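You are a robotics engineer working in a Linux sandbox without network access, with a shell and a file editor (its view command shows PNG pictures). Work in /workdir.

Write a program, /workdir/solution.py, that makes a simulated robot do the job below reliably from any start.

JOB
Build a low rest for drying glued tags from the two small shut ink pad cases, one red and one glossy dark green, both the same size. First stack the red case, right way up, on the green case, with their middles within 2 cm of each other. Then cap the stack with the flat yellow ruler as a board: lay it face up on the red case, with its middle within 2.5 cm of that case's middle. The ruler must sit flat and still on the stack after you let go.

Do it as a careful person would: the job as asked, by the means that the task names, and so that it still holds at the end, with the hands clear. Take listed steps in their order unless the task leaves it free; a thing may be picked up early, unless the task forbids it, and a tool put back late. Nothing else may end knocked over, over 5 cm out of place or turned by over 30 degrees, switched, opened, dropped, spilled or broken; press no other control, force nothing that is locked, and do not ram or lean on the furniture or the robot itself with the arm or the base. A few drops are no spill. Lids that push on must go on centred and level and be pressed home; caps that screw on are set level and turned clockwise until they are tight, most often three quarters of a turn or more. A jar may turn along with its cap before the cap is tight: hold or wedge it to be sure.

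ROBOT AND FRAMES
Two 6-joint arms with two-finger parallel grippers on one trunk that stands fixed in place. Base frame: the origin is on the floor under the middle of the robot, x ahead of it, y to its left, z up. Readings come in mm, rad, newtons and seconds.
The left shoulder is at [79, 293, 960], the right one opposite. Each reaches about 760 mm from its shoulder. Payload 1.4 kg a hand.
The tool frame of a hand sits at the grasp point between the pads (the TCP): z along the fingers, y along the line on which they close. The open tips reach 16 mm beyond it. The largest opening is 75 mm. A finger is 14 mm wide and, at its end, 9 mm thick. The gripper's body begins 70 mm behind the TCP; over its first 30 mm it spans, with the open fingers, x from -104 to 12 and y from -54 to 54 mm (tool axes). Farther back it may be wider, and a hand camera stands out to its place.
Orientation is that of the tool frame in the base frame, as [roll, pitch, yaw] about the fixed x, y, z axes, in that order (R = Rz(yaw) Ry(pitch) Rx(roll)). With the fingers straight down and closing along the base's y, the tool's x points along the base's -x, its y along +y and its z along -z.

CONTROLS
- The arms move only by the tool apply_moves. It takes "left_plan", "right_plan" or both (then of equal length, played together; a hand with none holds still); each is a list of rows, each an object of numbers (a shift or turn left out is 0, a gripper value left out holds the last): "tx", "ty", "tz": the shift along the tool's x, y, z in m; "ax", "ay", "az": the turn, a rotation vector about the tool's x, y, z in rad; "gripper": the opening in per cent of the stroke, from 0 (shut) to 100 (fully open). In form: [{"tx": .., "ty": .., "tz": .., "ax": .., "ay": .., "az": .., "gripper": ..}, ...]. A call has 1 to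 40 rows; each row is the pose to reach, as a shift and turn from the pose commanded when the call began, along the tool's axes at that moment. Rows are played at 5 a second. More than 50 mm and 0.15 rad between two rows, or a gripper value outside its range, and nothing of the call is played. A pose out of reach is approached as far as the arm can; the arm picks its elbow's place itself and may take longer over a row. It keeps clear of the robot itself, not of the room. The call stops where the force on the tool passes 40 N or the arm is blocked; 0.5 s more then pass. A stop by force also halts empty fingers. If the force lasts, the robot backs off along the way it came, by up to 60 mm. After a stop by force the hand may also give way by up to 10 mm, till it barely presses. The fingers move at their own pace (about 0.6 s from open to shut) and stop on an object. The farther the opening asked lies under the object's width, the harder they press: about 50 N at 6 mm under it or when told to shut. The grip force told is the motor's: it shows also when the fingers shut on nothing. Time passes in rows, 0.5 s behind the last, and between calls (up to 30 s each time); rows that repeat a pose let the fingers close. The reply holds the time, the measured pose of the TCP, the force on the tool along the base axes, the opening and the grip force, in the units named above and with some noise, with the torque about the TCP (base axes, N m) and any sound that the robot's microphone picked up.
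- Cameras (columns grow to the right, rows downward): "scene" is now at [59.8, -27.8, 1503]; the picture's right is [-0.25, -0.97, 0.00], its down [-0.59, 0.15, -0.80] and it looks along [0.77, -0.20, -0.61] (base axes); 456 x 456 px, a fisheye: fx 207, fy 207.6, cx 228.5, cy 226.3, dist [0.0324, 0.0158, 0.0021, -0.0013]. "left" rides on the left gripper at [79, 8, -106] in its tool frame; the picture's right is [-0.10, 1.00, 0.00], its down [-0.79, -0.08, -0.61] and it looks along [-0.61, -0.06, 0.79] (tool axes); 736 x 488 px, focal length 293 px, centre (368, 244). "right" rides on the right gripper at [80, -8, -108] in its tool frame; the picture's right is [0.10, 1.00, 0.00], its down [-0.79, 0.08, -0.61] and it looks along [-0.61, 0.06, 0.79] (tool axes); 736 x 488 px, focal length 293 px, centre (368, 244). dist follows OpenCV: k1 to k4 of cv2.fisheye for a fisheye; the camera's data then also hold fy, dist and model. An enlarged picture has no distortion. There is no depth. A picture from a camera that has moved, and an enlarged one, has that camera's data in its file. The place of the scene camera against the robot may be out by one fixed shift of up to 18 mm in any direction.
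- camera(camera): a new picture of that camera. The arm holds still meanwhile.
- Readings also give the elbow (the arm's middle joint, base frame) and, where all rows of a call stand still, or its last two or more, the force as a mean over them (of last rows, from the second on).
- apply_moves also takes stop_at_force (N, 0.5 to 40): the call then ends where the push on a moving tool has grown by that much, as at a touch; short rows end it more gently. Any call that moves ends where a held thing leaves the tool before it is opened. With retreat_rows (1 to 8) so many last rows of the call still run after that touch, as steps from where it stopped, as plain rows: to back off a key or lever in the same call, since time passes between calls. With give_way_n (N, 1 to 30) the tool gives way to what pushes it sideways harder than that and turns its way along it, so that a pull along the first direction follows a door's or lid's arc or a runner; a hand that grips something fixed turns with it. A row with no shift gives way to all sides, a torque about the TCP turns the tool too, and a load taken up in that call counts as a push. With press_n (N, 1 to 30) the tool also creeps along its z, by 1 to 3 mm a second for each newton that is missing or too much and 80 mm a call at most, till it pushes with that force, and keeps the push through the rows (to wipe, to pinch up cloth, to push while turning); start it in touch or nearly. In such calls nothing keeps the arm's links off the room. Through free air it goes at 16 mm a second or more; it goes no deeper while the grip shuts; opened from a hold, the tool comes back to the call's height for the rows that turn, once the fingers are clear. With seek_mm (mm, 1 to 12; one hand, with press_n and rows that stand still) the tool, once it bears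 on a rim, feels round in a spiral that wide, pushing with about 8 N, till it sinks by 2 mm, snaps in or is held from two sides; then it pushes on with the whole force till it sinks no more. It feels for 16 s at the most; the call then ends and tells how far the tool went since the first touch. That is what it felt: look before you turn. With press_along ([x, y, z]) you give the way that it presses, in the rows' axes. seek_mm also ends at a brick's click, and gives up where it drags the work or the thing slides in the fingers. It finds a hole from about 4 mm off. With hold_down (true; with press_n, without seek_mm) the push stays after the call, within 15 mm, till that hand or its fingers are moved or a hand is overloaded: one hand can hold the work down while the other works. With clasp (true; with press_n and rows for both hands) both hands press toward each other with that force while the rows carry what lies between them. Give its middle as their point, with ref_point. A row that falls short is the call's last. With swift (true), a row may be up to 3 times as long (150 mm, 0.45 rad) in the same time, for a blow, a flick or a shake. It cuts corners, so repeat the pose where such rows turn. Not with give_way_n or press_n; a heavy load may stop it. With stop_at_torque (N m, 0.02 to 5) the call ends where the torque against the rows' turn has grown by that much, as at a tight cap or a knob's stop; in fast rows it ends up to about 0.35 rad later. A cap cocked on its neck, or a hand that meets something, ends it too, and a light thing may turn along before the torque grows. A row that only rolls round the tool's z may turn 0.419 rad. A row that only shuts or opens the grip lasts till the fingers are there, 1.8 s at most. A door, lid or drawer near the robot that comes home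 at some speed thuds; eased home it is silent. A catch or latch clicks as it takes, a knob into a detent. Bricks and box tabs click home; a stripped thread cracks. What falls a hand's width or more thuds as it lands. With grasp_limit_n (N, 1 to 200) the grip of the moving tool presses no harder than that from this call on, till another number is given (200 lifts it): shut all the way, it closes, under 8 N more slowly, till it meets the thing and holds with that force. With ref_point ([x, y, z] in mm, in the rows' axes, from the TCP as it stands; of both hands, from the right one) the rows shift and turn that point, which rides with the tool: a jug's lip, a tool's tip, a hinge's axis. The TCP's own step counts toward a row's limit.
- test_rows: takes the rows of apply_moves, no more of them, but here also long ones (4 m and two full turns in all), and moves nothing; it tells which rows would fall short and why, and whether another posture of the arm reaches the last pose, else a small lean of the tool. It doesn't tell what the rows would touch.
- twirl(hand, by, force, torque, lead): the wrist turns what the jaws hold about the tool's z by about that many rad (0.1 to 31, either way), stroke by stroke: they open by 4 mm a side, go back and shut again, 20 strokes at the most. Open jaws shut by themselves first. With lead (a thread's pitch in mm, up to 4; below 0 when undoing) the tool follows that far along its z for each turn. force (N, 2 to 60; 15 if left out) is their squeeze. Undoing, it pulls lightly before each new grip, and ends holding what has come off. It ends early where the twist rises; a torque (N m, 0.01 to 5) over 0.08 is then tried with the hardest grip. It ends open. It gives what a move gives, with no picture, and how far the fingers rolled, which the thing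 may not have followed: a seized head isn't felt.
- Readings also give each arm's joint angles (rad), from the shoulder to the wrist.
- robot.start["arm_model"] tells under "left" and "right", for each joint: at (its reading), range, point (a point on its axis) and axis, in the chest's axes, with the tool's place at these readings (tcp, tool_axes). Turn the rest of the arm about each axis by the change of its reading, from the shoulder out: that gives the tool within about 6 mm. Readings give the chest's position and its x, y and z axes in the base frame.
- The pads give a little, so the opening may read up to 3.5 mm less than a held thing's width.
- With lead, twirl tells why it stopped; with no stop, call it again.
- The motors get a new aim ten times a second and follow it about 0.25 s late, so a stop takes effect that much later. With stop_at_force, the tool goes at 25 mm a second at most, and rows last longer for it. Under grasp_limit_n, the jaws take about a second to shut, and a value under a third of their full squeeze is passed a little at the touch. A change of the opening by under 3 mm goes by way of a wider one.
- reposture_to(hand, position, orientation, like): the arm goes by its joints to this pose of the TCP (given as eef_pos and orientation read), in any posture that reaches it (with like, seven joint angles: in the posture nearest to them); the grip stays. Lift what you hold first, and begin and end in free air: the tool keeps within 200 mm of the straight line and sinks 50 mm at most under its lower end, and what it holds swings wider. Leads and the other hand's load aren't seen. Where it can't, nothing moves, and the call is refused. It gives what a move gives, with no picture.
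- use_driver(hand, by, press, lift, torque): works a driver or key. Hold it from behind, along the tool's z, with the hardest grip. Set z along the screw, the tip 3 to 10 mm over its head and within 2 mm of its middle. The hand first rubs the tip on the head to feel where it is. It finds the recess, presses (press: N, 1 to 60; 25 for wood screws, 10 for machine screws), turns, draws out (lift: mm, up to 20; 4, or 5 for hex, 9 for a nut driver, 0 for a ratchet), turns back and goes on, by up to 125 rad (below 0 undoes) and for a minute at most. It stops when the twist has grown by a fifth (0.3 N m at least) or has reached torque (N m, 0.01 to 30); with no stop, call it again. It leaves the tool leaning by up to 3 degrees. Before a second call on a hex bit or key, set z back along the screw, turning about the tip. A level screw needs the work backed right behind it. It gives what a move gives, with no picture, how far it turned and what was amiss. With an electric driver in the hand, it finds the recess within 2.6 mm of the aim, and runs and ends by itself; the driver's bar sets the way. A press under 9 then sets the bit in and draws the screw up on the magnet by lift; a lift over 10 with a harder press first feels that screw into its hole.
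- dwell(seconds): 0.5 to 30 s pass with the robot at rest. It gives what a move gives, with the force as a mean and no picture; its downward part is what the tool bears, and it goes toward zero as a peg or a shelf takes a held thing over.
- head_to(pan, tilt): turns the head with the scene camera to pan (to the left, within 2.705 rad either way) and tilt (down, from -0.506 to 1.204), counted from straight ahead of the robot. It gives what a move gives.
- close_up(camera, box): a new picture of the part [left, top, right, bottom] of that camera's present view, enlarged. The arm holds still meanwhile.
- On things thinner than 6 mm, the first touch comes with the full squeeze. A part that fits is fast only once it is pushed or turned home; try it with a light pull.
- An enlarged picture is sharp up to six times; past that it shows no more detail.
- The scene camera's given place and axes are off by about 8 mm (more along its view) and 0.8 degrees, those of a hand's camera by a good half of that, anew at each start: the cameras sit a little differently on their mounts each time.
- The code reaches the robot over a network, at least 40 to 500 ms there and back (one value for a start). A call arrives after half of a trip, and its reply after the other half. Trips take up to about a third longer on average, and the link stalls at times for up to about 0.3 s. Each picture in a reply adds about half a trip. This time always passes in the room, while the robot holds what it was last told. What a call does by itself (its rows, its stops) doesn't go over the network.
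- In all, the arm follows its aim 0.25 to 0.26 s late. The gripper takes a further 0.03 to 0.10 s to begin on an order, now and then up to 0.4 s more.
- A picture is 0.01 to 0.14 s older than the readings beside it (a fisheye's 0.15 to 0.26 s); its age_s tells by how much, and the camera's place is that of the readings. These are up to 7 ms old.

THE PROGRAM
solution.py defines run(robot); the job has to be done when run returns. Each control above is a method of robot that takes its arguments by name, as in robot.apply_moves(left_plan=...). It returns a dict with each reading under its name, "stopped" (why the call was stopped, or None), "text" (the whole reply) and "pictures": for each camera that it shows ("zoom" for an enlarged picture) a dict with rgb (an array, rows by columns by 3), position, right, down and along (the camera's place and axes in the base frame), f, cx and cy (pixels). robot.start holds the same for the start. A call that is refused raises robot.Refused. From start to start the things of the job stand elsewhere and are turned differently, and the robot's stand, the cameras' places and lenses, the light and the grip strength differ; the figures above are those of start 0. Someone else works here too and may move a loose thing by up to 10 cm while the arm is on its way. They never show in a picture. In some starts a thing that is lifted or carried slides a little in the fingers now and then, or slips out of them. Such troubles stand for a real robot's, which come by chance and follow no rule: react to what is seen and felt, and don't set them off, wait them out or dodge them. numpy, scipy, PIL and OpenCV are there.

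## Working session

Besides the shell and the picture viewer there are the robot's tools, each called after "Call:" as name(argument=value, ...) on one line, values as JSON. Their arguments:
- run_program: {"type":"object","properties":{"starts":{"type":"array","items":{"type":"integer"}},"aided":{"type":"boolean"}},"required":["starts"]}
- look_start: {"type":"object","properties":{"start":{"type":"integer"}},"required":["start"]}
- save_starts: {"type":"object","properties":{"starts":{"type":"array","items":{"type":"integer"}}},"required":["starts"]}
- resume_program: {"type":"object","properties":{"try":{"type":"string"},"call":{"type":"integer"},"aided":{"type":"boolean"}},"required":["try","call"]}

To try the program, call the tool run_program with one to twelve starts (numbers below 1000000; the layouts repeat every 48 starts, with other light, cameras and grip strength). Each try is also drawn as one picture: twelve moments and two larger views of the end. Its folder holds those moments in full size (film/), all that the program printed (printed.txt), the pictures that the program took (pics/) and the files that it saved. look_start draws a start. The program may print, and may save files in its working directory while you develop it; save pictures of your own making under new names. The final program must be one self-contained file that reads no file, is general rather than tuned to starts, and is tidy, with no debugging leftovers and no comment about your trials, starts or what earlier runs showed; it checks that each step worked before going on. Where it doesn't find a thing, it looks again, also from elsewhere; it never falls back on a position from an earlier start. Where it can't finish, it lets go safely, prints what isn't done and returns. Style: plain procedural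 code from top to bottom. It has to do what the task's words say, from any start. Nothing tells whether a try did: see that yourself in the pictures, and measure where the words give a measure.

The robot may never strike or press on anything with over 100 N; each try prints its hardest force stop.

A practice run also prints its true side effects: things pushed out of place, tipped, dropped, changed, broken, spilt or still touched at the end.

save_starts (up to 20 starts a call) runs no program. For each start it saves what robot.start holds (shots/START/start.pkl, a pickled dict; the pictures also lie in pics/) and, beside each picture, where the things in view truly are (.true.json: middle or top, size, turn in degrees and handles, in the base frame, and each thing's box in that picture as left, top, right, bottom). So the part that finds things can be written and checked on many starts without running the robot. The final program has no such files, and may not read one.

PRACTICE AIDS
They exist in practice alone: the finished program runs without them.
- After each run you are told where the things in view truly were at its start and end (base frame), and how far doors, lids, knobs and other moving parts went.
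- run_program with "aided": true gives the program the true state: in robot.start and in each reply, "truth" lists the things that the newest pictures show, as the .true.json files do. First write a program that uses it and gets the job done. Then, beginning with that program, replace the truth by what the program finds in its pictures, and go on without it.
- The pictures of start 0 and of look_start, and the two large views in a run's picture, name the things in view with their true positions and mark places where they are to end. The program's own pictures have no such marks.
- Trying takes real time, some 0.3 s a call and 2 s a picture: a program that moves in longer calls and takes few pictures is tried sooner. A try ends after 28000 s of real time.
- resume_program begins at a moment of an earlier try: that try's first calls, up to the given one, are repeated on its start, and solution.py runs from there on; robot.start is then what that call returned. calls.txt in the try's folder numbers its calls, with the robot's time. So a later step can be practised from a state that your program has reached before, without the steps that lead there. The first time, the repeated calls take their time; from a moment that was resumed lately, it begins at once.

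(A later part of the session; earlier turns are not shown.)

View /workdir/pics/a.png

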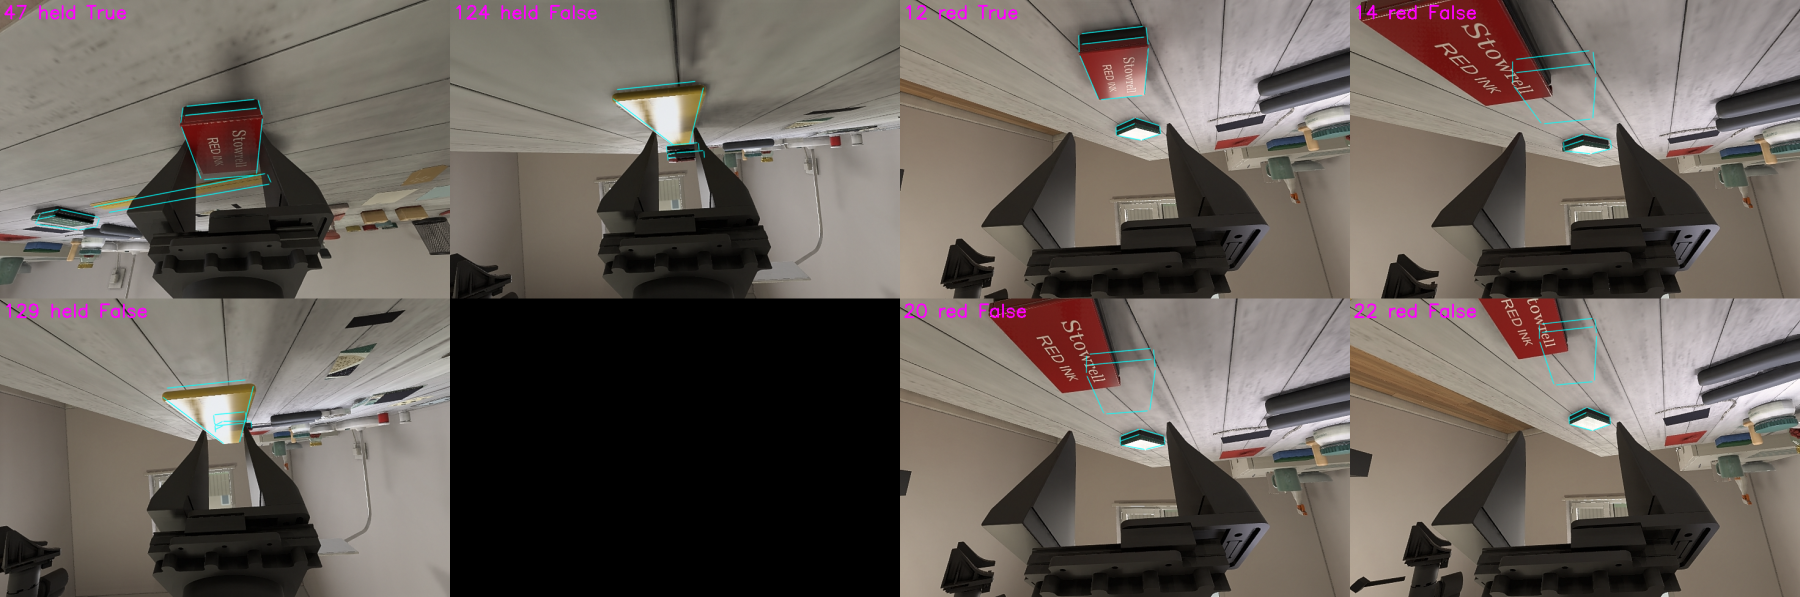

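```bash
cd /workdir/dev; wc -l p*.py dbg.py; cat p1_geometry.py p3_motion.py
```

```text
  190 p1_geometry.py
  557 p2_vision.py
  203 p3_motion.py
  138 p4_plan.py
  264 p5_job.py
   31 pl.py
   46 dbg.py
 1429 total
"""Stack the red ink pad case on the green one, then cap the stack with the ruler.

Lengths are in mm and angles in rad. A pose is a 4 x 4 matrix in the base frame. A thing's
frame lies in the middle of its underside, with x along its length.
"""
from types import SimpleNamespace

import cv2
import numpy as np
from scipy.optimize import linprog
from scipy.spatial.transform import Rotation

DEG = np.pi / 180
UP = np.array([0.0, 0.0, 1.0])

# The workplace.
TABLE = 760.0
SIZE = {"green": (78.0, 56.0, 20.0), "red": (78.0, 56.0, 20.0), "ruler": (312.0, 34.0, 3.0)}
TITLE = {"green": "the green case", "red": "the red case", "ruler": "the ruler"}
BELOW = {"green": (), "red": ("green",), "ruler": ("green", "red")}  # what a thing can lie on
LID_RIM = 11.0  # height at which a case's dark base ends and its coloured lid begins

# The robot.
SHOULDER = {"left": np.array([60.0, 300.0, 960.0]), "right": np.array([60.0, -300.0, 960.0])}
OTHER = {"left": "right", "right": "left"}
SHOULDER_OUT, UPPER_ARM, FOREARM, ELBOW_BEND, WRIST_LINK = 20.0, 264.0, 252.3, 0.2403, 74.0
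WRIST_IN_TOOL = np.array([-44.0, 0.0, -166.4])
STROKE = 75.0
# Finger geometry in tool axes, with y counted outward from the pad.
FINGER_EDGES = np.array([  # two ends of a visible edge, and the way into the finger
    [[6.1, 0.2, 12.1], [-2.1, 0.0, 11.4], [0, 1, 0]],
    [[-6.6, -0.1, 8.3], [-25.4, 0.5, -13.0], [0, 1, 0]],
    [[7.5, 3.2, 9.5], [7.5, 7.3, -13.1], [0, -1, 0]],
    [[7.7, 8.3, -17.4], [7.7, 14.8, -32.9], [0, -1, 0]]])
FINGER_HULL = np.array([[7, 0, 12], [-3, 0, 12], [7, 3, 11], [8, 8, -15], [8, 31, -70],
                        [8, 0, -70], [-25, 0, -13], [-66, 0, -70]], float)
BODY_HULL = np.array([[x, y, z] for x in (-104, -18) for y in (-54, 54) for z in (-68, -100)], float)

TIP_REACH, TIP_HALF_WIDTH = 14.0, 6.0
# Balls (x, y, z, radius) that fill a finger, and the gripper's body with its camera.
FINGER_BALLS = np.array([[3, 4, 11, 4], [-3, 4, 11, 4], [2, 6, -8, 6], [-15, 6, -10, 6], [-2, 10, -35, 10], [-33, 10, -35, 10]])
BODY_BALLS = np.array([[x, y, -84, 18] for x in (-88, -46, -4) for y in (-38, 0, 38)] + [[80, y, -107, 16] for y in (-8, 8)])

# How things are taken.
OPENING = {"red": STROKE, "ruler": 50.0}
GRIP_RANGE = {"red": 22.0, "ruler": 60.0}  # farthest grip from the thing's middle
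TIP_CLEARANCE = {"red": 4.0, "ruler": 0.0}  # height of the fingertips over the thing's underside
LIFT = {"red": 40.0, "ruler": 70.0}
DETOUR_COST = 3.0
ROUNDS = 9

# Expected errors: of the head camera's axes and place; of an arm's joint offsets and place, and their drift.
HEAD_SPREAD = np.array([0.7 * DEG, 0.7 * DEG, 0.7 * DEG, 10.0, 10.0, 14.0])
ARM_SPREAD = np.array([1.0 * DEG, 3.5 * DEG, 3.0 * DEG, 4.5 * DEG, 20.0, 20.0, 10.0])
ARM_DRIFT = np.array([0.2 * DEG, 0.5 * DEG, 0.5 * DEG, 0.5 * DEG, 2.5, 2.5, 2.5])

state = SimpleNamespace()


# ---------------------------------------------------------------- geometry

def pose(position=(0, 0, 0), rotvec=(0, 0, 0)):
    T = np.eye(4)
    T[:3, :3] = cv2.Rodrigues(np.array(rotvec, float))[0]
    T[:3, 3] = position
    return T


def flat_pose(x, y, z, yaw):
    """Level pose or, from arrays, a whole array of them."""
    x, y, z, yaw = np.broadcast_arrays(x, y, z, yaw)
    T = np.zeros(x.shape + (4, 4))
    T[..., 0, 0] = T[..., 1, 1] = np.cos(yaw)
    T[..., 1, 0], T[..., 0, 1] = np.sin(yaw), -np.sin(yaw)
    T[..., 2, 2] = T[..., 3, 3] = 1
    T[..., 0, 3], T[..., 1, 3], T[..., 2, 3] = x, y, z
    return T


def turn_about(point, rotvec):
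    return pose(point, rotvec) @ pose(-point)


def raised(T, height):
    return pose(height * UP) @ T


def carry_points(T, points):
    return points @ np.swapaxes(T[..., :3, :3], -1, -2) + T[..., None, :3, 3]


def rotvec_of(T):
    return Rotation.from_matrix(T[:3, :3]).as_rotvec()


def heading(T):
    """Direction on the table that is square to the pose's y axis."""
    return np.arctan2(-T[..., 0, 1], T[..., 1, 1])


def wrap(angle, period=2 * np.pi):
    return (angle + period / 2) % period - period / 2


def corners(name):
    length, width, height = SIZE[name]
    return np.array([[i * length / 2, j * width / 2, k * height] for i in (-1, 1) for j in (-1, 1) for k in (0, 1)])


def grid(*axes):
    return [values.ravel() for values in np.meshgrid(*axes)]


def gap_between(A, B):
    """Level distance between the origins of two poses."""
    return np.linalg.norm(A[..., :2, 3] - B[..., :2, 3], axis=-1)


def alike(A, B, distance, angle):
    return gap_between(A, B) < distance and np.linalg.norm(rotvec_of(np.linalg.inv(A) @ B)) < angle


def is_level(T):
    return T[2, 2] > np.cos(0.3 * DEG)


def resting(name, T):
    """The pose in which a thing lies at the place and heading of T: on the table, on another, or leaning on it."""
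    length, width, _ = SIZE[name]
    level = flat_pose(*T[:2, 3], TABLE, heading(T))
    x, y = grid(np.linspace(-length / 2, length / 2, int(length / 4)), np.linspace(-width / 2, width / 2, 9))
    points, floor = carry_points(level, np.c_[x, y, 0 * x]), np.zeros(len(x))
    for other in set(BELOW[name]) & set(state.things):
        local = carry_points(np.linalg.inv(state.things[other]), points)
        over = (np.abs(local[:, :2]) < np.array(SIZE[other][:2]) / 2 - 3).all(1)
        floor = np.maximum(floor, over * (SIZE[other][2] - local[:, 2]))
    if not floor.any():
        return level
    rise, roll, height = linprog([0, 0, 1], -np.c_[x, y, np.ones(len(x))], -floor, bounds=(None, None)).x
    return level @ pose(height * UP, [np.arctan(roll), -np.arctan(rise), 0])


# ---------------------------------------------------------------- arm model

def wrist_axes(side, T):
    """Wrist centre, outward direction of the arm, and the wrist's pitch and yaw axes."""
    centre = T[..., :3, :3] @ WRIST_IN_TOOL + T[..., :3, 3]
    out = (centre - SHOULDER[side]) * [1, 1, 0]
    out /= np.linalg.norm(out, axis=-1, keepdims=True)
    pitch_axis = np.cross(UP, out)
    yaw_axis = np.cross(pitch_axis, T[..., :3, 2])
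    return centre, out, pitch_axis, yaw_axis / np.linalg.norm(yaw_axis, axis=-1, keepdims=True)


def bend(side, T, angles):
    """The tool's pose after turning the shoulder's yaw and the three wrist joints by these angles."""
    centre, _, pitch_axis, yaw_axis = wrist_axes(side, T)
    hinge = centre - WRIST_LINK * np.cross(yaw_axis, pitch_axis)
    return (turn_about(SHOULDER[side], angles[0] * UP) @ turn_about(hinge, angles[1] * pitch_axis)
            @ turn_about(centre, angles[2] * yaw_axis) @ turn_about(centre, angles[3] * T[:3, 2]) @ T)


def true_pose(side, read, error):
    """Where the tool is when it reads so; error holds four joint offsets and a shift."""
    return pose(error[4:]) @ bend(side, read, error[:4])


def read_pose(side, true):
    error = state.error[side]
    return bend(side, pose(-error[4:]) @ true, -error[:4])


def joint_room(side, T, as_read=False):
    """How far these tool poses are from the arm's limits, in mm of reach; a degree counts as 1.5 mm."""
    error = 0 * state.error[side] if as_read else state.error[side]
    centre, out, pitch_axis, yaw_axis = wrist_axes(side, pose(-error[4:]) @ T)
    x_axis, z_axis = T[..., :3, 0], T[..., :3, 2]
    pitch = np.arctan2((z_axis * out).sum(-1), z_axis[..., 2]) % (2 * np.pi)
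    yaw = np.arcsin(np.clip((z_axis * pitch_axis).sum(-1), -1, 1))
    roll = np.arctan2((np.cross(yaw_axis, x_axis) * z_axis).sum(-1), (yaw_axis * x_axis).sum(-1))
    arm = centre - SHOULDER[side]
    ahead = (arm * out).sum(-1) - SHOULDER_OUT - WRIST_LINK * np.sin(pitch)
    above = arm[..., 2] - WRIST_LINK * np.cos(pitch)
    span = np.hypot(ahead, above)
    elbow = np.arccos(np.clip((span ** 2 - UPPER_ARM ** 2 - FOREARM ** 2) / (2 * UPPER_ARM * FOREARM), -1, 1))
    lift = np.arctan2(ahead, above) - np.arctan2(FOREARM * np.sin(elbow), UPPER_ARM + FOREARM * np.cos(elbow))
    angles = np.minimum.reduce([1.536 - abs(pitch - lift - elbow - ELBOW_BEND - error[1]),
                                1.35 - abs(yaw + error[2]), 2.059 - abs(roll - error[3])])
    return np.minimum.reduce([UPPER_ARM + FOREARM - span, ahead - 120, 1.5 * angles / DEG])


# ---------------------------------------------------------------- moving

def hand(side):
    """Best estimate of the tool's true pose."""
    return true_pose(side, tool_reading(side, state.reply), state.error[side])


def path(side, start, goal, step):
    """Poses from start to goal; the hand swings round the way that the wrist can follow."""
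    arm = [np.arctan2(*(T[1::-1, 3] - SHOULDER[side][1::-1])) for T in (start, goal)]
    swing = wrap(heading(goal) - arm[1]) - wrap(heading(start) - arm[0]) + arm[1] - arm[0]
    lean = rotvec_of(np.linalg.inv(start) @ pose(rotvec=-swing * UP) @ goal)
    shift = goal[:3, 3] - start[:3, 3]
    count = 1 + int(max(np.linalg.norm(shift) / step, (abs(swing) + np.linalg.norm(lean)) / (step / 300)))
    return [pose(t * shift) @ turn_about(start[:3, 3], t * swing * UP) @ start @ pose(rotvec=t * lean)
            for t in np.arange(1, count + 1) / count]


def within_reach(side, aim):
    """The commanded pose, drawn toward the shoulder if the arm would else fall short of it."""
    options = flat_pose(*np.outer(-wrist_axes(side, aim)[1], np.arange(60)), 0) @ aim
    return options[np.argmax(joint_room(side, options, as_read=True) > 0.3)]


def play(side, aims, opening=None):
    """Command the arm through these poses, given as it reads them; tells whether it ran to the end."""
    for first in range(0, len(aims), 20):
        rows, back = [], np.linalg.inv(state.aim[side])
        for aim in aims[first:first + 20]:
            step = back @ aim
            rows.append(dict(zip(("tx", "ty", "tz", "ax", "ay", "az"), np.r_[step[:3, 3] / 1000, rotvec_of(step)].tolist())))
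            if opening is not None:
                rows[-1]["gripper"] = float(np.clip(100 * opening / STROKE, 0, 100))
        state.reply = state.robot.apply_moves(**{side + "_plan": rows})
        if state.reply["stopped"] or joint_room(side, aim, as_read=True) < -3:
            note('AIM RESET', joint_room(side, aim, as_read=True))
            aim = tool_reading(side, state.reply)
        state.aim[side] = aim
        if state.reply["stopped"]:
            return False
    return True


def move(side, *goals, step=35.0, opening=None):
    """Move the tool through these true poses, unless the last is out of reach; tells whether it got there."""
    aims = [state.aim[side]]
    for goal in goals:
        aims += path(side, aims[-1], within_reach(side, read_pose(side, goal)), step)
    return joint_room(side, aims[-1], as_read=True) > -15 and play(side, aims[1:] + aims[-1:], opening)


def miss(side, goal):
    """Shift and turn, in base axes, that the tool still has to make."""
    now = hand(side)
    return goal[:3, 3] - now[:3, 3], rotvec_of(goal @ np.linalg.inv(now))


def push_aim(side, shift, turn=(0, 0, 0), step=12.0):
    """Shift and turn the commanded pose from where it is."""
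    aim = state.aim[side]
    aims = path(side, aim, within_reach(side, pose(shift) @ turn_about(aim[:3, 3], turn) @ aim), step)
    return play(side, aims + aims[-1:])


def lower(side, goal, way, beyond):
    """Ease the tool along way to goal and up to beyond farther, but only until something bears it.

    Tells whether it was borne. That shows in the force or, where the arm is soft, in the aim running
    ahead of the tool by more than joint friction explains.
    """
    free_lag, free_force = 5.0, state.reply[side + "_contact_force"] @ way
    for _ in range(30):
        shift, turn = miss(side, goal)
        left = shift @ way + beyond
        if left < 1.2:
            return False
        before = tool_reading(side, state.reply)[:3, 3]
        if not push_aim(side, 0.6 * (shift - (shift @ way) * way) + np.clip(left / 2, 1.5, 3) * way, 0.6 * turn):
            return True
        now = tool_reading(side, state.reply)[:3, 3]
        lag = (state.aim[side][:3, 3] - now) @ way
        note('  lower', miss(side, goal)[0], 'lag', lag, goal[:3, :3].T @ miss(side, goal)[1] / DEG, state.reply[side + '_contact_force'])
        if free_force - state.reply[side + "_contact_force"] @ way > 10:
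            push_aim(side, -2.5 * way)
            return True
        if (now - before) @ way > 1.0:
            free_lag = max(lag, 3.0)
        elif lag > free_lag + (6.0 if shift @ way < 6 else 10.0):
            return True
    return False


def unload(side, angle):
    """Turn the aim up about the shoulder, whose friction holds the arm back most."""
    pitch_axis = wrist_axes(side, state.aim[side])[2]
    return play(side, [turn_about(SHOULDER[side], -angle * pitch_axis) @ state.aim[side]] * 2)


def relax(side):
    """Take the aim back to the height at which the tool is, so that it stops pressing."""
    now = tool_reading(side, state.reply)[:3, 3]
    return unload(side, (now[2] - state.aim[side][2, 3]) / np.linalg.norm((now - SHOULDER[side])[:2]))


def rise(side, height, way=UP):
    """Draw the tool back gently from where it is; tells whether that went through."""
    start = hand(side)
    if not (relax(side) and unload(side, 0.018) and push_aim(side, 14 * way, step=5.0)):
        return False
    shift, turn = miss(side, pose(height * way) @ start)
    note('  rise', miss(side, start)[0], start[:3, :3].T @ turn / DEG)
    return push_aim(side, shift, turn, step=12.0)


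def set_opening(side, opening, rows=5):
    play(side, [state.aim[side]] * rows, opening)
    return state.reply[side + "_gripper_width"]


def hand_pose(x, y, z, yaw, tilt):
    """Tool poses whose fingers close level and lean from straight down by tilt, pointing toward yaw."""
    tilt = np.asarray(tilt, float)
    lean = np.zeros(tilt.shape + (4, 4))
    lean[..., 0, 0] = lean[..., 2, 2] = -np.cos(tilt)
    lean[..., 0, 2], lean[..., 2, 0] = np.sin(tilt), -np.sin(tilt)
    lean[..., 1, 1] = lean[..., 3, 3] = 1
    return flat_pose(x, y, z, yaw) @ lean


def park(side):
    """Take the hand up and to its side, out of the head camera's view of the table."""
    now = hand(side)
    rest = hand_pose(290, np.sign(SHOULDER[side][1]) * 450, TABLE + 250, np.sign(SHOULDER[side][1]) * 0.3, 0.1)
    clear = now @ pose((0, 0, -max(TABLE + 130 - now[2, 3], 0) / max(-now[2, 2], 0.7)))
    if np.linalg.norm(rest[:3, 3] - now[:3, 3]) > 25:
        move(side, clear, rest, step=40.0, opening=None if state.held and state.held.side == side else STROKE)


# ---------------------------------------------------------------- looking

def hand_view(side):
    view = make_view(side, state.robot.camera(camera=side)["pictures"][side])
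    if not state.calibrated[side] and state.reply[side + "_gripper_width"] > STROKE - 5:
        state.calibrated[side] = calibrate_mount(view)
        view.clear = past_gripper(view, state.reply[side + "_gripper_width"])
    away = np.linalg.inv(state.last_view[side]) @ view.read
    change = min(0.1 + np.linalg.norm(away[:3, 3]) / 300 + np.linalg.norm(rotvec_of(away)), 1.0)
    state.covariance[side] = state.covariance[side] + change * np.diag(ARM_DRIFT ** 2)
    state.last_view[side] = view.read
    return view


def head_view(point, half):
    """An enlarged picture of the head camera round a point; half is half its width in the camera's pixels."""
    picture = state.head_picture
    x, y, z = (np.linalg.inv(lens_pose(picture)) @ np.r_[point, 1])[:3]
    angle = np.arctan2(np.hypot(x, y), z)
    angle *= np.polyval([*picture.get("dist", [])[::-1], 1], angle ** 2)
    pixel = [picture["cx"], picture["cy"]] + picture["f"] * angle * np.array([x, y]) / max(np.hypot(x, y), 1e-6)
    pixel = np.clip(pixel, half, np.array(picture["rgb"].shape[1::-1]) - half)
    box = [int(value) for value in (*(pixel - half), *(pixel + half))]
    state.covariance["scene"] = state.covariance["scene"] + np.diag((0.1 * HEAD_SPREAD) ** 2)
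    return make_view("scene", state.robot.close_up(camera="scene", box=box)["pictures"]["zoom"])


def turn_head(pan, tilt):
    state.reply = state.robot.head_to(pan=pan, tilt=tilt)
    state.head_picture = state.robot.camera(camera="scene")["pictures"]["scene"]


def close_view(name, T):
    return head_view(T[:3, 3], 48 if name == "ruler" else 38)


def find_anywhere(view, name):
    """Seek a thing in the whole of a view; the head camera checks each likely place close up."""
    found = [T for score, T in search(view, camera_pose(view, state.error[view.camera]), name, view.clear) if score > 0.3]
    for _ in range(3):
        if found:
            here = [T for T in found if gap_between(T, found[0]) < 60]
            found = [T for T in found if gap_between(T, here[0]) >= 60]
            if locate(close_view(name, here[0]) if view.camera == "scene" else view, name, here[:4]):
                return True
    return False


def begin(robot):
    start = robot.start
    state.robot, state.reply, state.things, state.seen, state.held = robot, start, {}, set(), None
    state.face_up = True
    state.aim = {side: tool_reading(side, start) for side in SHOULDER}
    state.last_view = dict(state.aim)
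    state.given_mount = {side: np.linalg.inv(state.aim[side]) @ lens_pose(start["pictures"][side]) for side in SHOULDER}
    state.mount = dict(state.given_mount)
    state.lens = {side: SimpleNamespace(camera=side, f=picture["f"], shape=picture["rgb"].shape[:2],
                                        centre=np.array([picture["cx"], picture["cy"]]))
                  for side, picture in start["pictures"].items()}
    state.sighted = {side: False for side in SHOULDER}
    state.calibrated = {side: False for side in SHOULDER}
    state.error = {"scene": np.zeros(6), "left": np.zeros(7), "right": np.zeros(7)}
    state.covariance = {key: np.diag((HEAD_SPREAD if key == "scene" else ARM_SPREAD) ** 2) for key in state.error}
```

```bash
cd /workdir/dev; cat p4_plan.py p5_job.py
```

```text
# ---------------------------------------------------------------- planning

def grips(name):
    """Ways to hold a thing across its width, as tool poses in its frame, and a cost for each."""
    farthest = GRIP_RANGE[name]
    flip, back, tilt = grid([0, np.pi], np.linspace(-0.6, 1, 9) * farthest,
                            DEG * np.array([-20, -10, 0, 10, 20, 28, 35, 40, 44, 47, 50]))
    height = TIP_CLEARANCE[name] + TIP_REACH * np.cos(tilt) + TIP_HALF_WIDTH * np.abs(np.sin(tilt))
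    poses = flat_pose(0, 0, 0, flip) @ hand_pose(TIP_REACH * -np.sin(tilt) - back, 0, height, 0, tilt)
    return poses, (back / farthest) ** 2 + (tilt / (50 * DEG)) ** 4 + np.maximum(-tilt, 0)


def penalty(margin, scale):
    return np.where(margin > 2, 4 * np.exp(-np.maximum(margin, 0) / scale), np.inf)


def distance_to(name, T, points):
    length, width, height = SIZE[name]
    local = carry_points(np.linalg.inv(T), points) - height / 2 * UP
    return np.linalg.norm(np.maximum(np.abs(local) - np.array([length, width, height]) / 2, 0), axis=-1)


def hand_cost(side, name, tools, crowded=True):
    """Cost of having the hand at these poses: by its reach and, if crowded, by its nearness to other things."""
    cost = penalty(joint_room(side, tools), 10.0)
    if crowded:
        fingers = [np.c_[finger_points(FINGER_BALLS[:, :3], OPENING[name], sign), FINGER_BALLS[:, 3]] for sign in (-1, 1)]
        balls, reached = np.vstack([BODY_BALLS] + fingers), np.isfinite(cost)
        points = carry_points(tools[reached], balls[:, :3])
        cost[reached] += penalty((points[..., 2] - TABLE - balls[:, 3])[:, :len(BODY_BALLS)].min(-1) + 2, 2.0)
        for other, T in state.things.items():
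            if other != name:
                underneath = name in state.things and state.things[name][2, 3] > T[2, 3] + SIZE[other][2] / 3
                cost[reached] += penalty((distance_to(other, T, points) - balls[:, 3]).min(-1) + 2 + 6 * underneath, 5.0)
    return cost


def goals_on(side, support):
    """Poses for a thing on top of the support, and their costs: it may stop a little short of the middle."""
    T = state.things[support]
    short, yaw = grid([0, 4, 8], np.arange(0, np.pi, 5 * DEG))
    towards = SHOULDER[side] - T[:3, 3]
    x, y = T[:2, 3, None] + short * towards[:2, None] / np.linalg.norm(towards[:2])
    yaw = np.r_[yaw, yaw + np.pi] + heading(T)
    return flat_pose(np.tile(x, 2), np.tile(y, 2), T[2, 3] + SIZE[support][2], yaw), np.tile(short / 6, 2) ** 2


def footprints(name, poses):
    """Points of the table under a thing at these poses and a little round it."""
    length, width, _ = SIZE[name]
    points = carry_points(poses, top_points(name) * [1 + 40 / length, 1 + 70 / width, 0])
    points[..., 2] = TABLE
    return points


def clutter_at(points):
    """Share of each set of points that was not bare table when the head camera last looked."""
    view = state.wide
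    return 1 - sample(view.bare, project(view, camera_pose(view, state.error["scene"]), points)).mean(1)


def free_spots(name):
    """Poses in which to lay a thing on the table, and their costs."""
    x, y, yaw = grid(np.arange(380, 621, 40), np.arange(-160, 201, 40), np.arange(0, 2 * np.pi, 15 * DEG))
    spots = flat_pose(x, y, TABLE, yaw)
    points = footprints(name, spots)
    costs = 20 * clutter_at(points)
    for other, T in state.things.items():
        if other != name:
            costs = costs + penalty(distance_to(other, T, points).min(1), 5.0)
    best = np.argsort(costs)[:800]
    return spots[best], costs[best]


def choose(name, support, sides):
    """The cheapest next carry of a thing: straight to its support, or to a spot on the table for a new grip.

    With no support the thing is only laid aside.
    """
    tools, grip_costs = grips(name)

    def cheapest(side, goals, goal_costs, final):
        if state.held:
            options, costs = np.linalg.inv([state.held.T, state.held.taken]), np.array([0, 6])
        else:
            options, costs = tools, grip_costs + hand_cost(side, name, state.things[name] @ tools)
        total = costs + goal_costs[:, None] + hand_cost(side, name, goals[:, None] @ options, crowded=not final)
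        goal, grip = np.unravel_index(total.argmin(), total.shape)
        return SimpleNamespace(side=side, grip=options[grip], goal=goals[goal], final=final, cost=total.min())

    def onward(side, spots):
        goals, goal_costs = goals_on(side, support)
        ending = (goal_costs[:, None] + hand_cost(side, name, goals[:, None] @ tools, crowded=False)).min(0)
        return (grip_costs + ending + hand_cost(side, name, spots[:, None] @ tools)).min(1)

    plans = [cheapest(side, *goals_on(side, support), True) for side in sides if support]
    if all(plan.cost > DETOUR_COST for plan in plans):
        spots, costs = free_spots(name)
        if support:
            costs = costs + DETOUR_COST + np.minimum(*(onward(side, spots) for side in SHOULDER))
        plans += [cheapest(side, spots, costs, False) for side in sides]
    return min(plans, key=lambda plan: plan.cost)


def handover():
    """The cheapest way to turn the held ruler over: tilt it, and let the other hand pinch it and tilt it on."""
    giver, taker = state.held.side, OTHER[state.held.side]
    spots, spot_costs = free_spots("ruler")
    giving, plans = np.linalg.inv(state.held.T), []
    for sign, along, lean, flip in zip(*grid([-1, 1], giving[0, 3] + [-95, 95], [-0.4, 0, 0.4], [0, np.pi])):
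        taking = pose((along, 5 * sign, 0), (sign * np.pi / 2, 0, 0)) @ pose(rotvec=(0, lean, 0)) @ pose(rotvec=flip * UP)
        rulers = [spots @ pose(height * UP, (sign * roll * DEG, 0, 0)) for height, roll in ((50, 45), (55, 90), (30, 130))]
        give, takes = rulers[0] @ giving, [ruler @ taking for ruler in rulers]
        apart = (wrist_axes(giver, give)[0] - wrist_axes(taker, takes[0])[0])[:, 1] * np.sign(SHOULDER[giver][1])
        costs = (spot_costs + abs(lean) + penalty(145 - abs(along), 20.0) + penalty(apart - 130, 30.0)
                 + hand_cost(giver, "ruler", give) + sum(hand_cost(taker, "ruler", tools) for tools in takes))
        best = costs.argmin()
        plans.append(SimpleNamespace(give=give[best], takes=[tools[best] for tools in takes], cost=costs[best]))
    return min(plans, key=lambda plan: plan.cost)


def viewpoint(side, name, near, lowest):
    """A tool pose at least lowest above near, and close to it, from which the hand's camera sees the thing well."""
    ahead, aside, up = grid(np.arange(-180, 61, 20), np.arange(-75, 76, 25), lowest + np.arange(0, 91, 30))
    shifts = np.c_[ahead, aside, up] @ flat_pose(0, 0, 0, heading(near))[:3, :3].T
    poses = flat_pose(*shifts.T, 0) @ near
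    lens, eye = state.lens[side], state.mount[side]
    clear = past_gripper(lens, state.reply[side + "_gripper_width"] if state.held else OPENING.get(name, STROKE))
    if state.held:
        clear = cover(lens, eye, [carry_points(state.held.T, corners(state.held.name))], clear)
    clear = cv2.blur(clear, (41, 41), borderType=cv2.BORDER_CONSTANT)
    shown = sum(sample(clear, project(lens, eye, carry_points(np.linalg.inv(poses) @ state.things[name], points))).mean(1)
                for points in (corners(name), top_points(name))) / 2
    cost = np.linalg.norm(shifts, axis=1) / 100 - 5 * shown + np.minimum(penalty(joint_room(side, poses), 5.0), 50)
    if state.held:
        cost += 2 * clutter_at(footprints(state.held.name, poses @ state.held.T))
    return poses[cost.argmin()]


# ---------------------------------------------------------------- the job

def holding():
    """Tells whether the held thing is still in the fingers."""
    held = state.held
    if held and abs(state.reply[held.side + "_gripper_width"] - SIZE[held.name][1] + 1) > 5:
        note('LOST', state.reply[held.side + "_gripper_width"])
        state.held = None
    return state.held is not None


def look_at(side, name, near, lowest):
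    """Bring the hand's camera to a view of a thing from above the tool pose near, and locate it."""
    opening = None if state.held else OPENING.get(name, STROKE) if state.calibrated[side] else STROKE
    for extra in (0, 50):
        if not move(side, viewpoint(side, name, near, lowest + extra), opening=opening):
            return False
        view = hand_view(side)
        if holding():
            check_hold(view)
        if locate(view, name):
            return True
    return False


def sight(side, name):
    """First look with an arm: steep and from high up, because its readings may still be far out."""
    place = state.things[name][:3, 3]
    out = place - SHOULDER[side]
    near = hand_pose(*place, np.arctan2(out[1], out[0]), np.interp(np.linalg.norm(out[:2]), [450, 700], [0.1, 0.5]))
    state.sighted[side] = look_at(side, name, near, 140)
    return state.sighted[side]


def reach_for(plan, name):
    """Bring the open fingers down round a thing, watching that it stays put; tells whether they are there."""
    side, before = plan.side, state.things[name]
    up = before[:3, 2]

    def grasp(height=0.0):
        return pose(height * up) @ state.things[name] @ plan.grip

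    def unmoved():
        return locate(hand_view(side), name, [state.things[name]]) and alike(before, state.things[name], 14, 6 * DEG)

    if not (move(side, raised(grasp(30), 30), grasp(30), step=20.0, opening=OPENING[name]) and unmoved()):
        return False
    on_table = before[2, 3] < TABLE + 1
    if not move(side, grasp(14), step=10.0):
        return False
    borne = lower(side, grasp(), -up, 0.0 if name == "red" else 8.0 if on_table else 4.0)
    there = unmoved()
    left = miss(side, grasp())[0]
    note('down', borne, there, left, grasp()[:3, :3].T @ left)
    return there and abs(left @ grasp()[:3, 1]) < 8 and -left @ up < 5 and (borne or name == "red" or not on_table)


def grip(side, name):
    """Shut the fingers on a thing and lift it; tells whether it came along."""
    T = np.linalg.inv(hand(side)) @ state.things.pop(name)
    T[1, 3] = 0
    state.held = SimpleNamespace(side=side, name=name, T=T, taken=T)
    set_opening(side, 0, rows=7)
    note('width', state.reply[side + "_gripper_width"])
    if holding():
        check_hold(hand_view(side))
        state.held.taken = state.held.T
        rise(side, LIFT[name])
    if holding():
        check_hold(hand_view(side))
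        return True
    set_opening(side, OPENING[name])
    rise(side, 55)
    return False


def take(side, name, support):
    """Pick a thing up in the way that best suits laying it on the support; tells whether it is held."""
    if not state.sighted[side] and not sight(side, name):
        return False
    for _ in range(4):
        plan = choose(name, support, [side])
        expected = state.things[name] @ plan.grip
        if plan.cost == np.inf or not look_at(side, name, expected, 70):
            return False
        plan = choose(name, support, [side])
        note('plan', describe(plan))
        if plan.cost == np.inf:
            return False
        if alike(expected, state.things[name] @ plan.grip, 25, 15 * DEG):
            if reach_for(plan, name):
                return grip(side, name)
            rise(side, 55)
    return False


def plan_carry(support):
    """Where the held thing goes next: to its support or a spot on the table, and failing these straight down."""
    held = state.held
    plan = choose(held.name, support, [held.side])
    if plan.cost == np.inf:
        plan = choose(held.name, None, [held.side])
    if plan.cost == np.inf:
        plan.goal, plan.grip = resting(held.name, hand(held.side) @ held.T), np.linalg.inv(held.taken)
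    note('plan', describe(plan))
    return plan


def set_down(plan, support):
    """Lower the held thing onto its goal, watching that the support stays put; tells whether it is there."""
    side, name = plan.side, state.held.name

    def tool(height):
        return raised(plan.goal, height) @ plan.grip

    above = np.clip(-miss(side, tool(0))[0][2], 35, LIFT[name])
    if not (move(side, tool(above), tool(18), step=20.0) and holding()):
        return False
    view = hand_view(side)
    if check_hold(view):
        measured = np.linalg.inv(state.held.T)
        if hand_cost(side, name, (plan.goal @ measured)[None], crowded=not plan.final) < np.inf:
            plan.grip = measured
    if plan.final:
        before = state.things[support]
        locate(view, support)
        if not alike(before, state.things[support], 10, 10 * DEG):
            return False
        plan.goal = pose(state.things[support][:3, 3] - before[:3, 3]) @ plan.goal
    borne = lower(side, tool(0), -UP, 8.0 if name == "red" else 0.0)
    left = miss(side, tool(0))[0]
    note('down', borne, left)
    return not plan.final or (borne or name == "ruler") and left[2] > -10


def let_go():
    """Open the fingers, draw the hand back and see where the thing lies."""
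    side, name = state.held.side, state.held.name
    relax(side)
    check_hold(hand_view(side))
    state.things[name], state.held = resting(name, hand(side) @ state.held.T), None
    set_opening(side, SIZE[name][1] + 6, rows=3)
    set_opening(side, OPENING[name], rows=4)
    rise(side, 60)
    locate(hand_view(side), name)


def put(support):
    """Carry the held thing to its support and let go of it; if that can't be done, lay it on the table."""
    side = state.held.side
    for target in (support, support, support, None, None):
        plan = plan_carry(target)
        if plan.final:
            found = look_at(side, support, plan.goal @ plan.grip, 35)
            if not holding():
                return
            plan = plan_carry(support if found and (support == "green" or state.things[support][2, 3] > TABLE + 10) else None)
        if set_down(plan, support):
            break
        if holding():
            rise(side, 30)
        if not holding():
            return
    if holding():
        let_go()


def turn_over():
    """Turn the held ruler over by passing it to the other hand; it stays held if that can't be done."""
    giver, taker = state.held.side, OTHER[state.held.side]
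    plan = handover()
    note('NOTE handover', plan.cost, plan.give[:3, 3], plan.takes[0][:3, 3])
    if plan.cost == np.inf or not (move(giver, raised(plan.give, 35), plan.give, step=20.0) and holding()):
        return
    takes = [pose(-miss(giver, plan.give)[0]) @ plan.takes[0]] + plan.takes[1:]
    before = takes[0] @ pose((0, 0, -70))
    if not (move(taker, raised(before, 80), before, opening=OPENING["ruler"]) and move(taker, takes[0], step=12.0)):
        park(taker)
        return
    push_aim(taker, *miss(taker, takes[0]))
    set_opening(taker, 0, rows=7)
    set_opening(giver, OPENING["ruler"])
    state.held = None
    move(giver, hand(giver) @ pose((0, 0, -70)), step=15.0)
    park(giver)
    move(taker, *takes[1:], step=20.0)
    set_opening(taker, 25)
    move(taker, hand(taker) @ pose((0, 0, -70)), step=10.0)


def unseen():
    return [name for name in SIZE if name not in state.seen]


def survey():
    """Find all things: with the head camera, and what that doesn't show with those of the hands."""
    state.seen = set()
    for side in SHOULDER:
        park(side)
    for pan in (0.0, 0.5, -0.5):
        if unseen():
            turn_head(pan, 0.95)
            view = head_view([560 * np.cos(pan), 560 * np.sin(pan), TABLE], 85)
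            if not pan:
                state.wide = view
            for name in 2 * list(SIZE)[::-1]:
                if name in unseen() and not (name in state.things and locate(close_view(name, state.things[name]), name)):
                    find_anywhere(view, name)
    for side, sign in (("right", -1), ("left", 1)):
        for x, y, tilt in ((530, 130, 0.5), (380, 130, 0.1), (500, 330, 0.5)):
            if unseen():
                move(side, hand_pose(x, sign * y, TABLE + 190, np.arctan2(sign * (y - 300), x), tilt), opening=STROKE)
                view = hand_view(side)
                for name in unseen():
                    if not (name in state.things and locate(view, name)):
                        find_anywhere(view, name)
        park(side)


def lies_on(name, support, within):
    T, base = state.things[name], state.things[support]
    return is_level(T) and abs(T[2, 3] - base[2, 3] - SIZE[support][2]) < 3 and gap_between(T, base) < within


def next_step():
    """The thing to move next and its support, or None when the job is done."""
    if not lies_on("red", "green", 16):
        return ("ruler", None) if state.things["ruler"][2, 3] > TABLE + 1 else ("red", "green")
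    if not state.face_up:
        return "ruler", None
    return None if lies_on("ruler", "red", 19) else ("ruler", "red")


def build():
    """Look and carry in turn until the rest stands; gives what is amiss, or None."""
    for turn in range(ROUNDS + 1):
        survey()
        note('SURVEY', unseen(), 'gaps', [round(float(gap_between(state.things[a], state.things[b])), 1) for a, b in (('red', 'green'), ('ruler', 'red')) if len(state.things) == 3])
        if unseen():
            return "could not find " + " and ".join(TITLE[name] for name in unseen())
        step = next_step()
        if step is None:
            return None
        name, support = step
        plan = choose(name, support, SHOULDER)
        note('plan', describe(plan))
        if plan.cost == np.inf or turn == ROUNDS:
            return f"could not lay {TITLE[name]} on {TITLE.get(support, 'the table')}"
        turning = name == "ruler" and not state.face_up
        if turning:
            sight(OTHER[plan.side], name)
            park(OTHER[plan.side])
        if take(plan.side, name, support) and turning:
            turn_over()
        if holding():
            put(support)


def run(robot):
    begin(robot)
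    trouble = build()
    print(f"Not done: {trouble}." if trouble else "The red case lies on the green one, and the ruler on top.")
```

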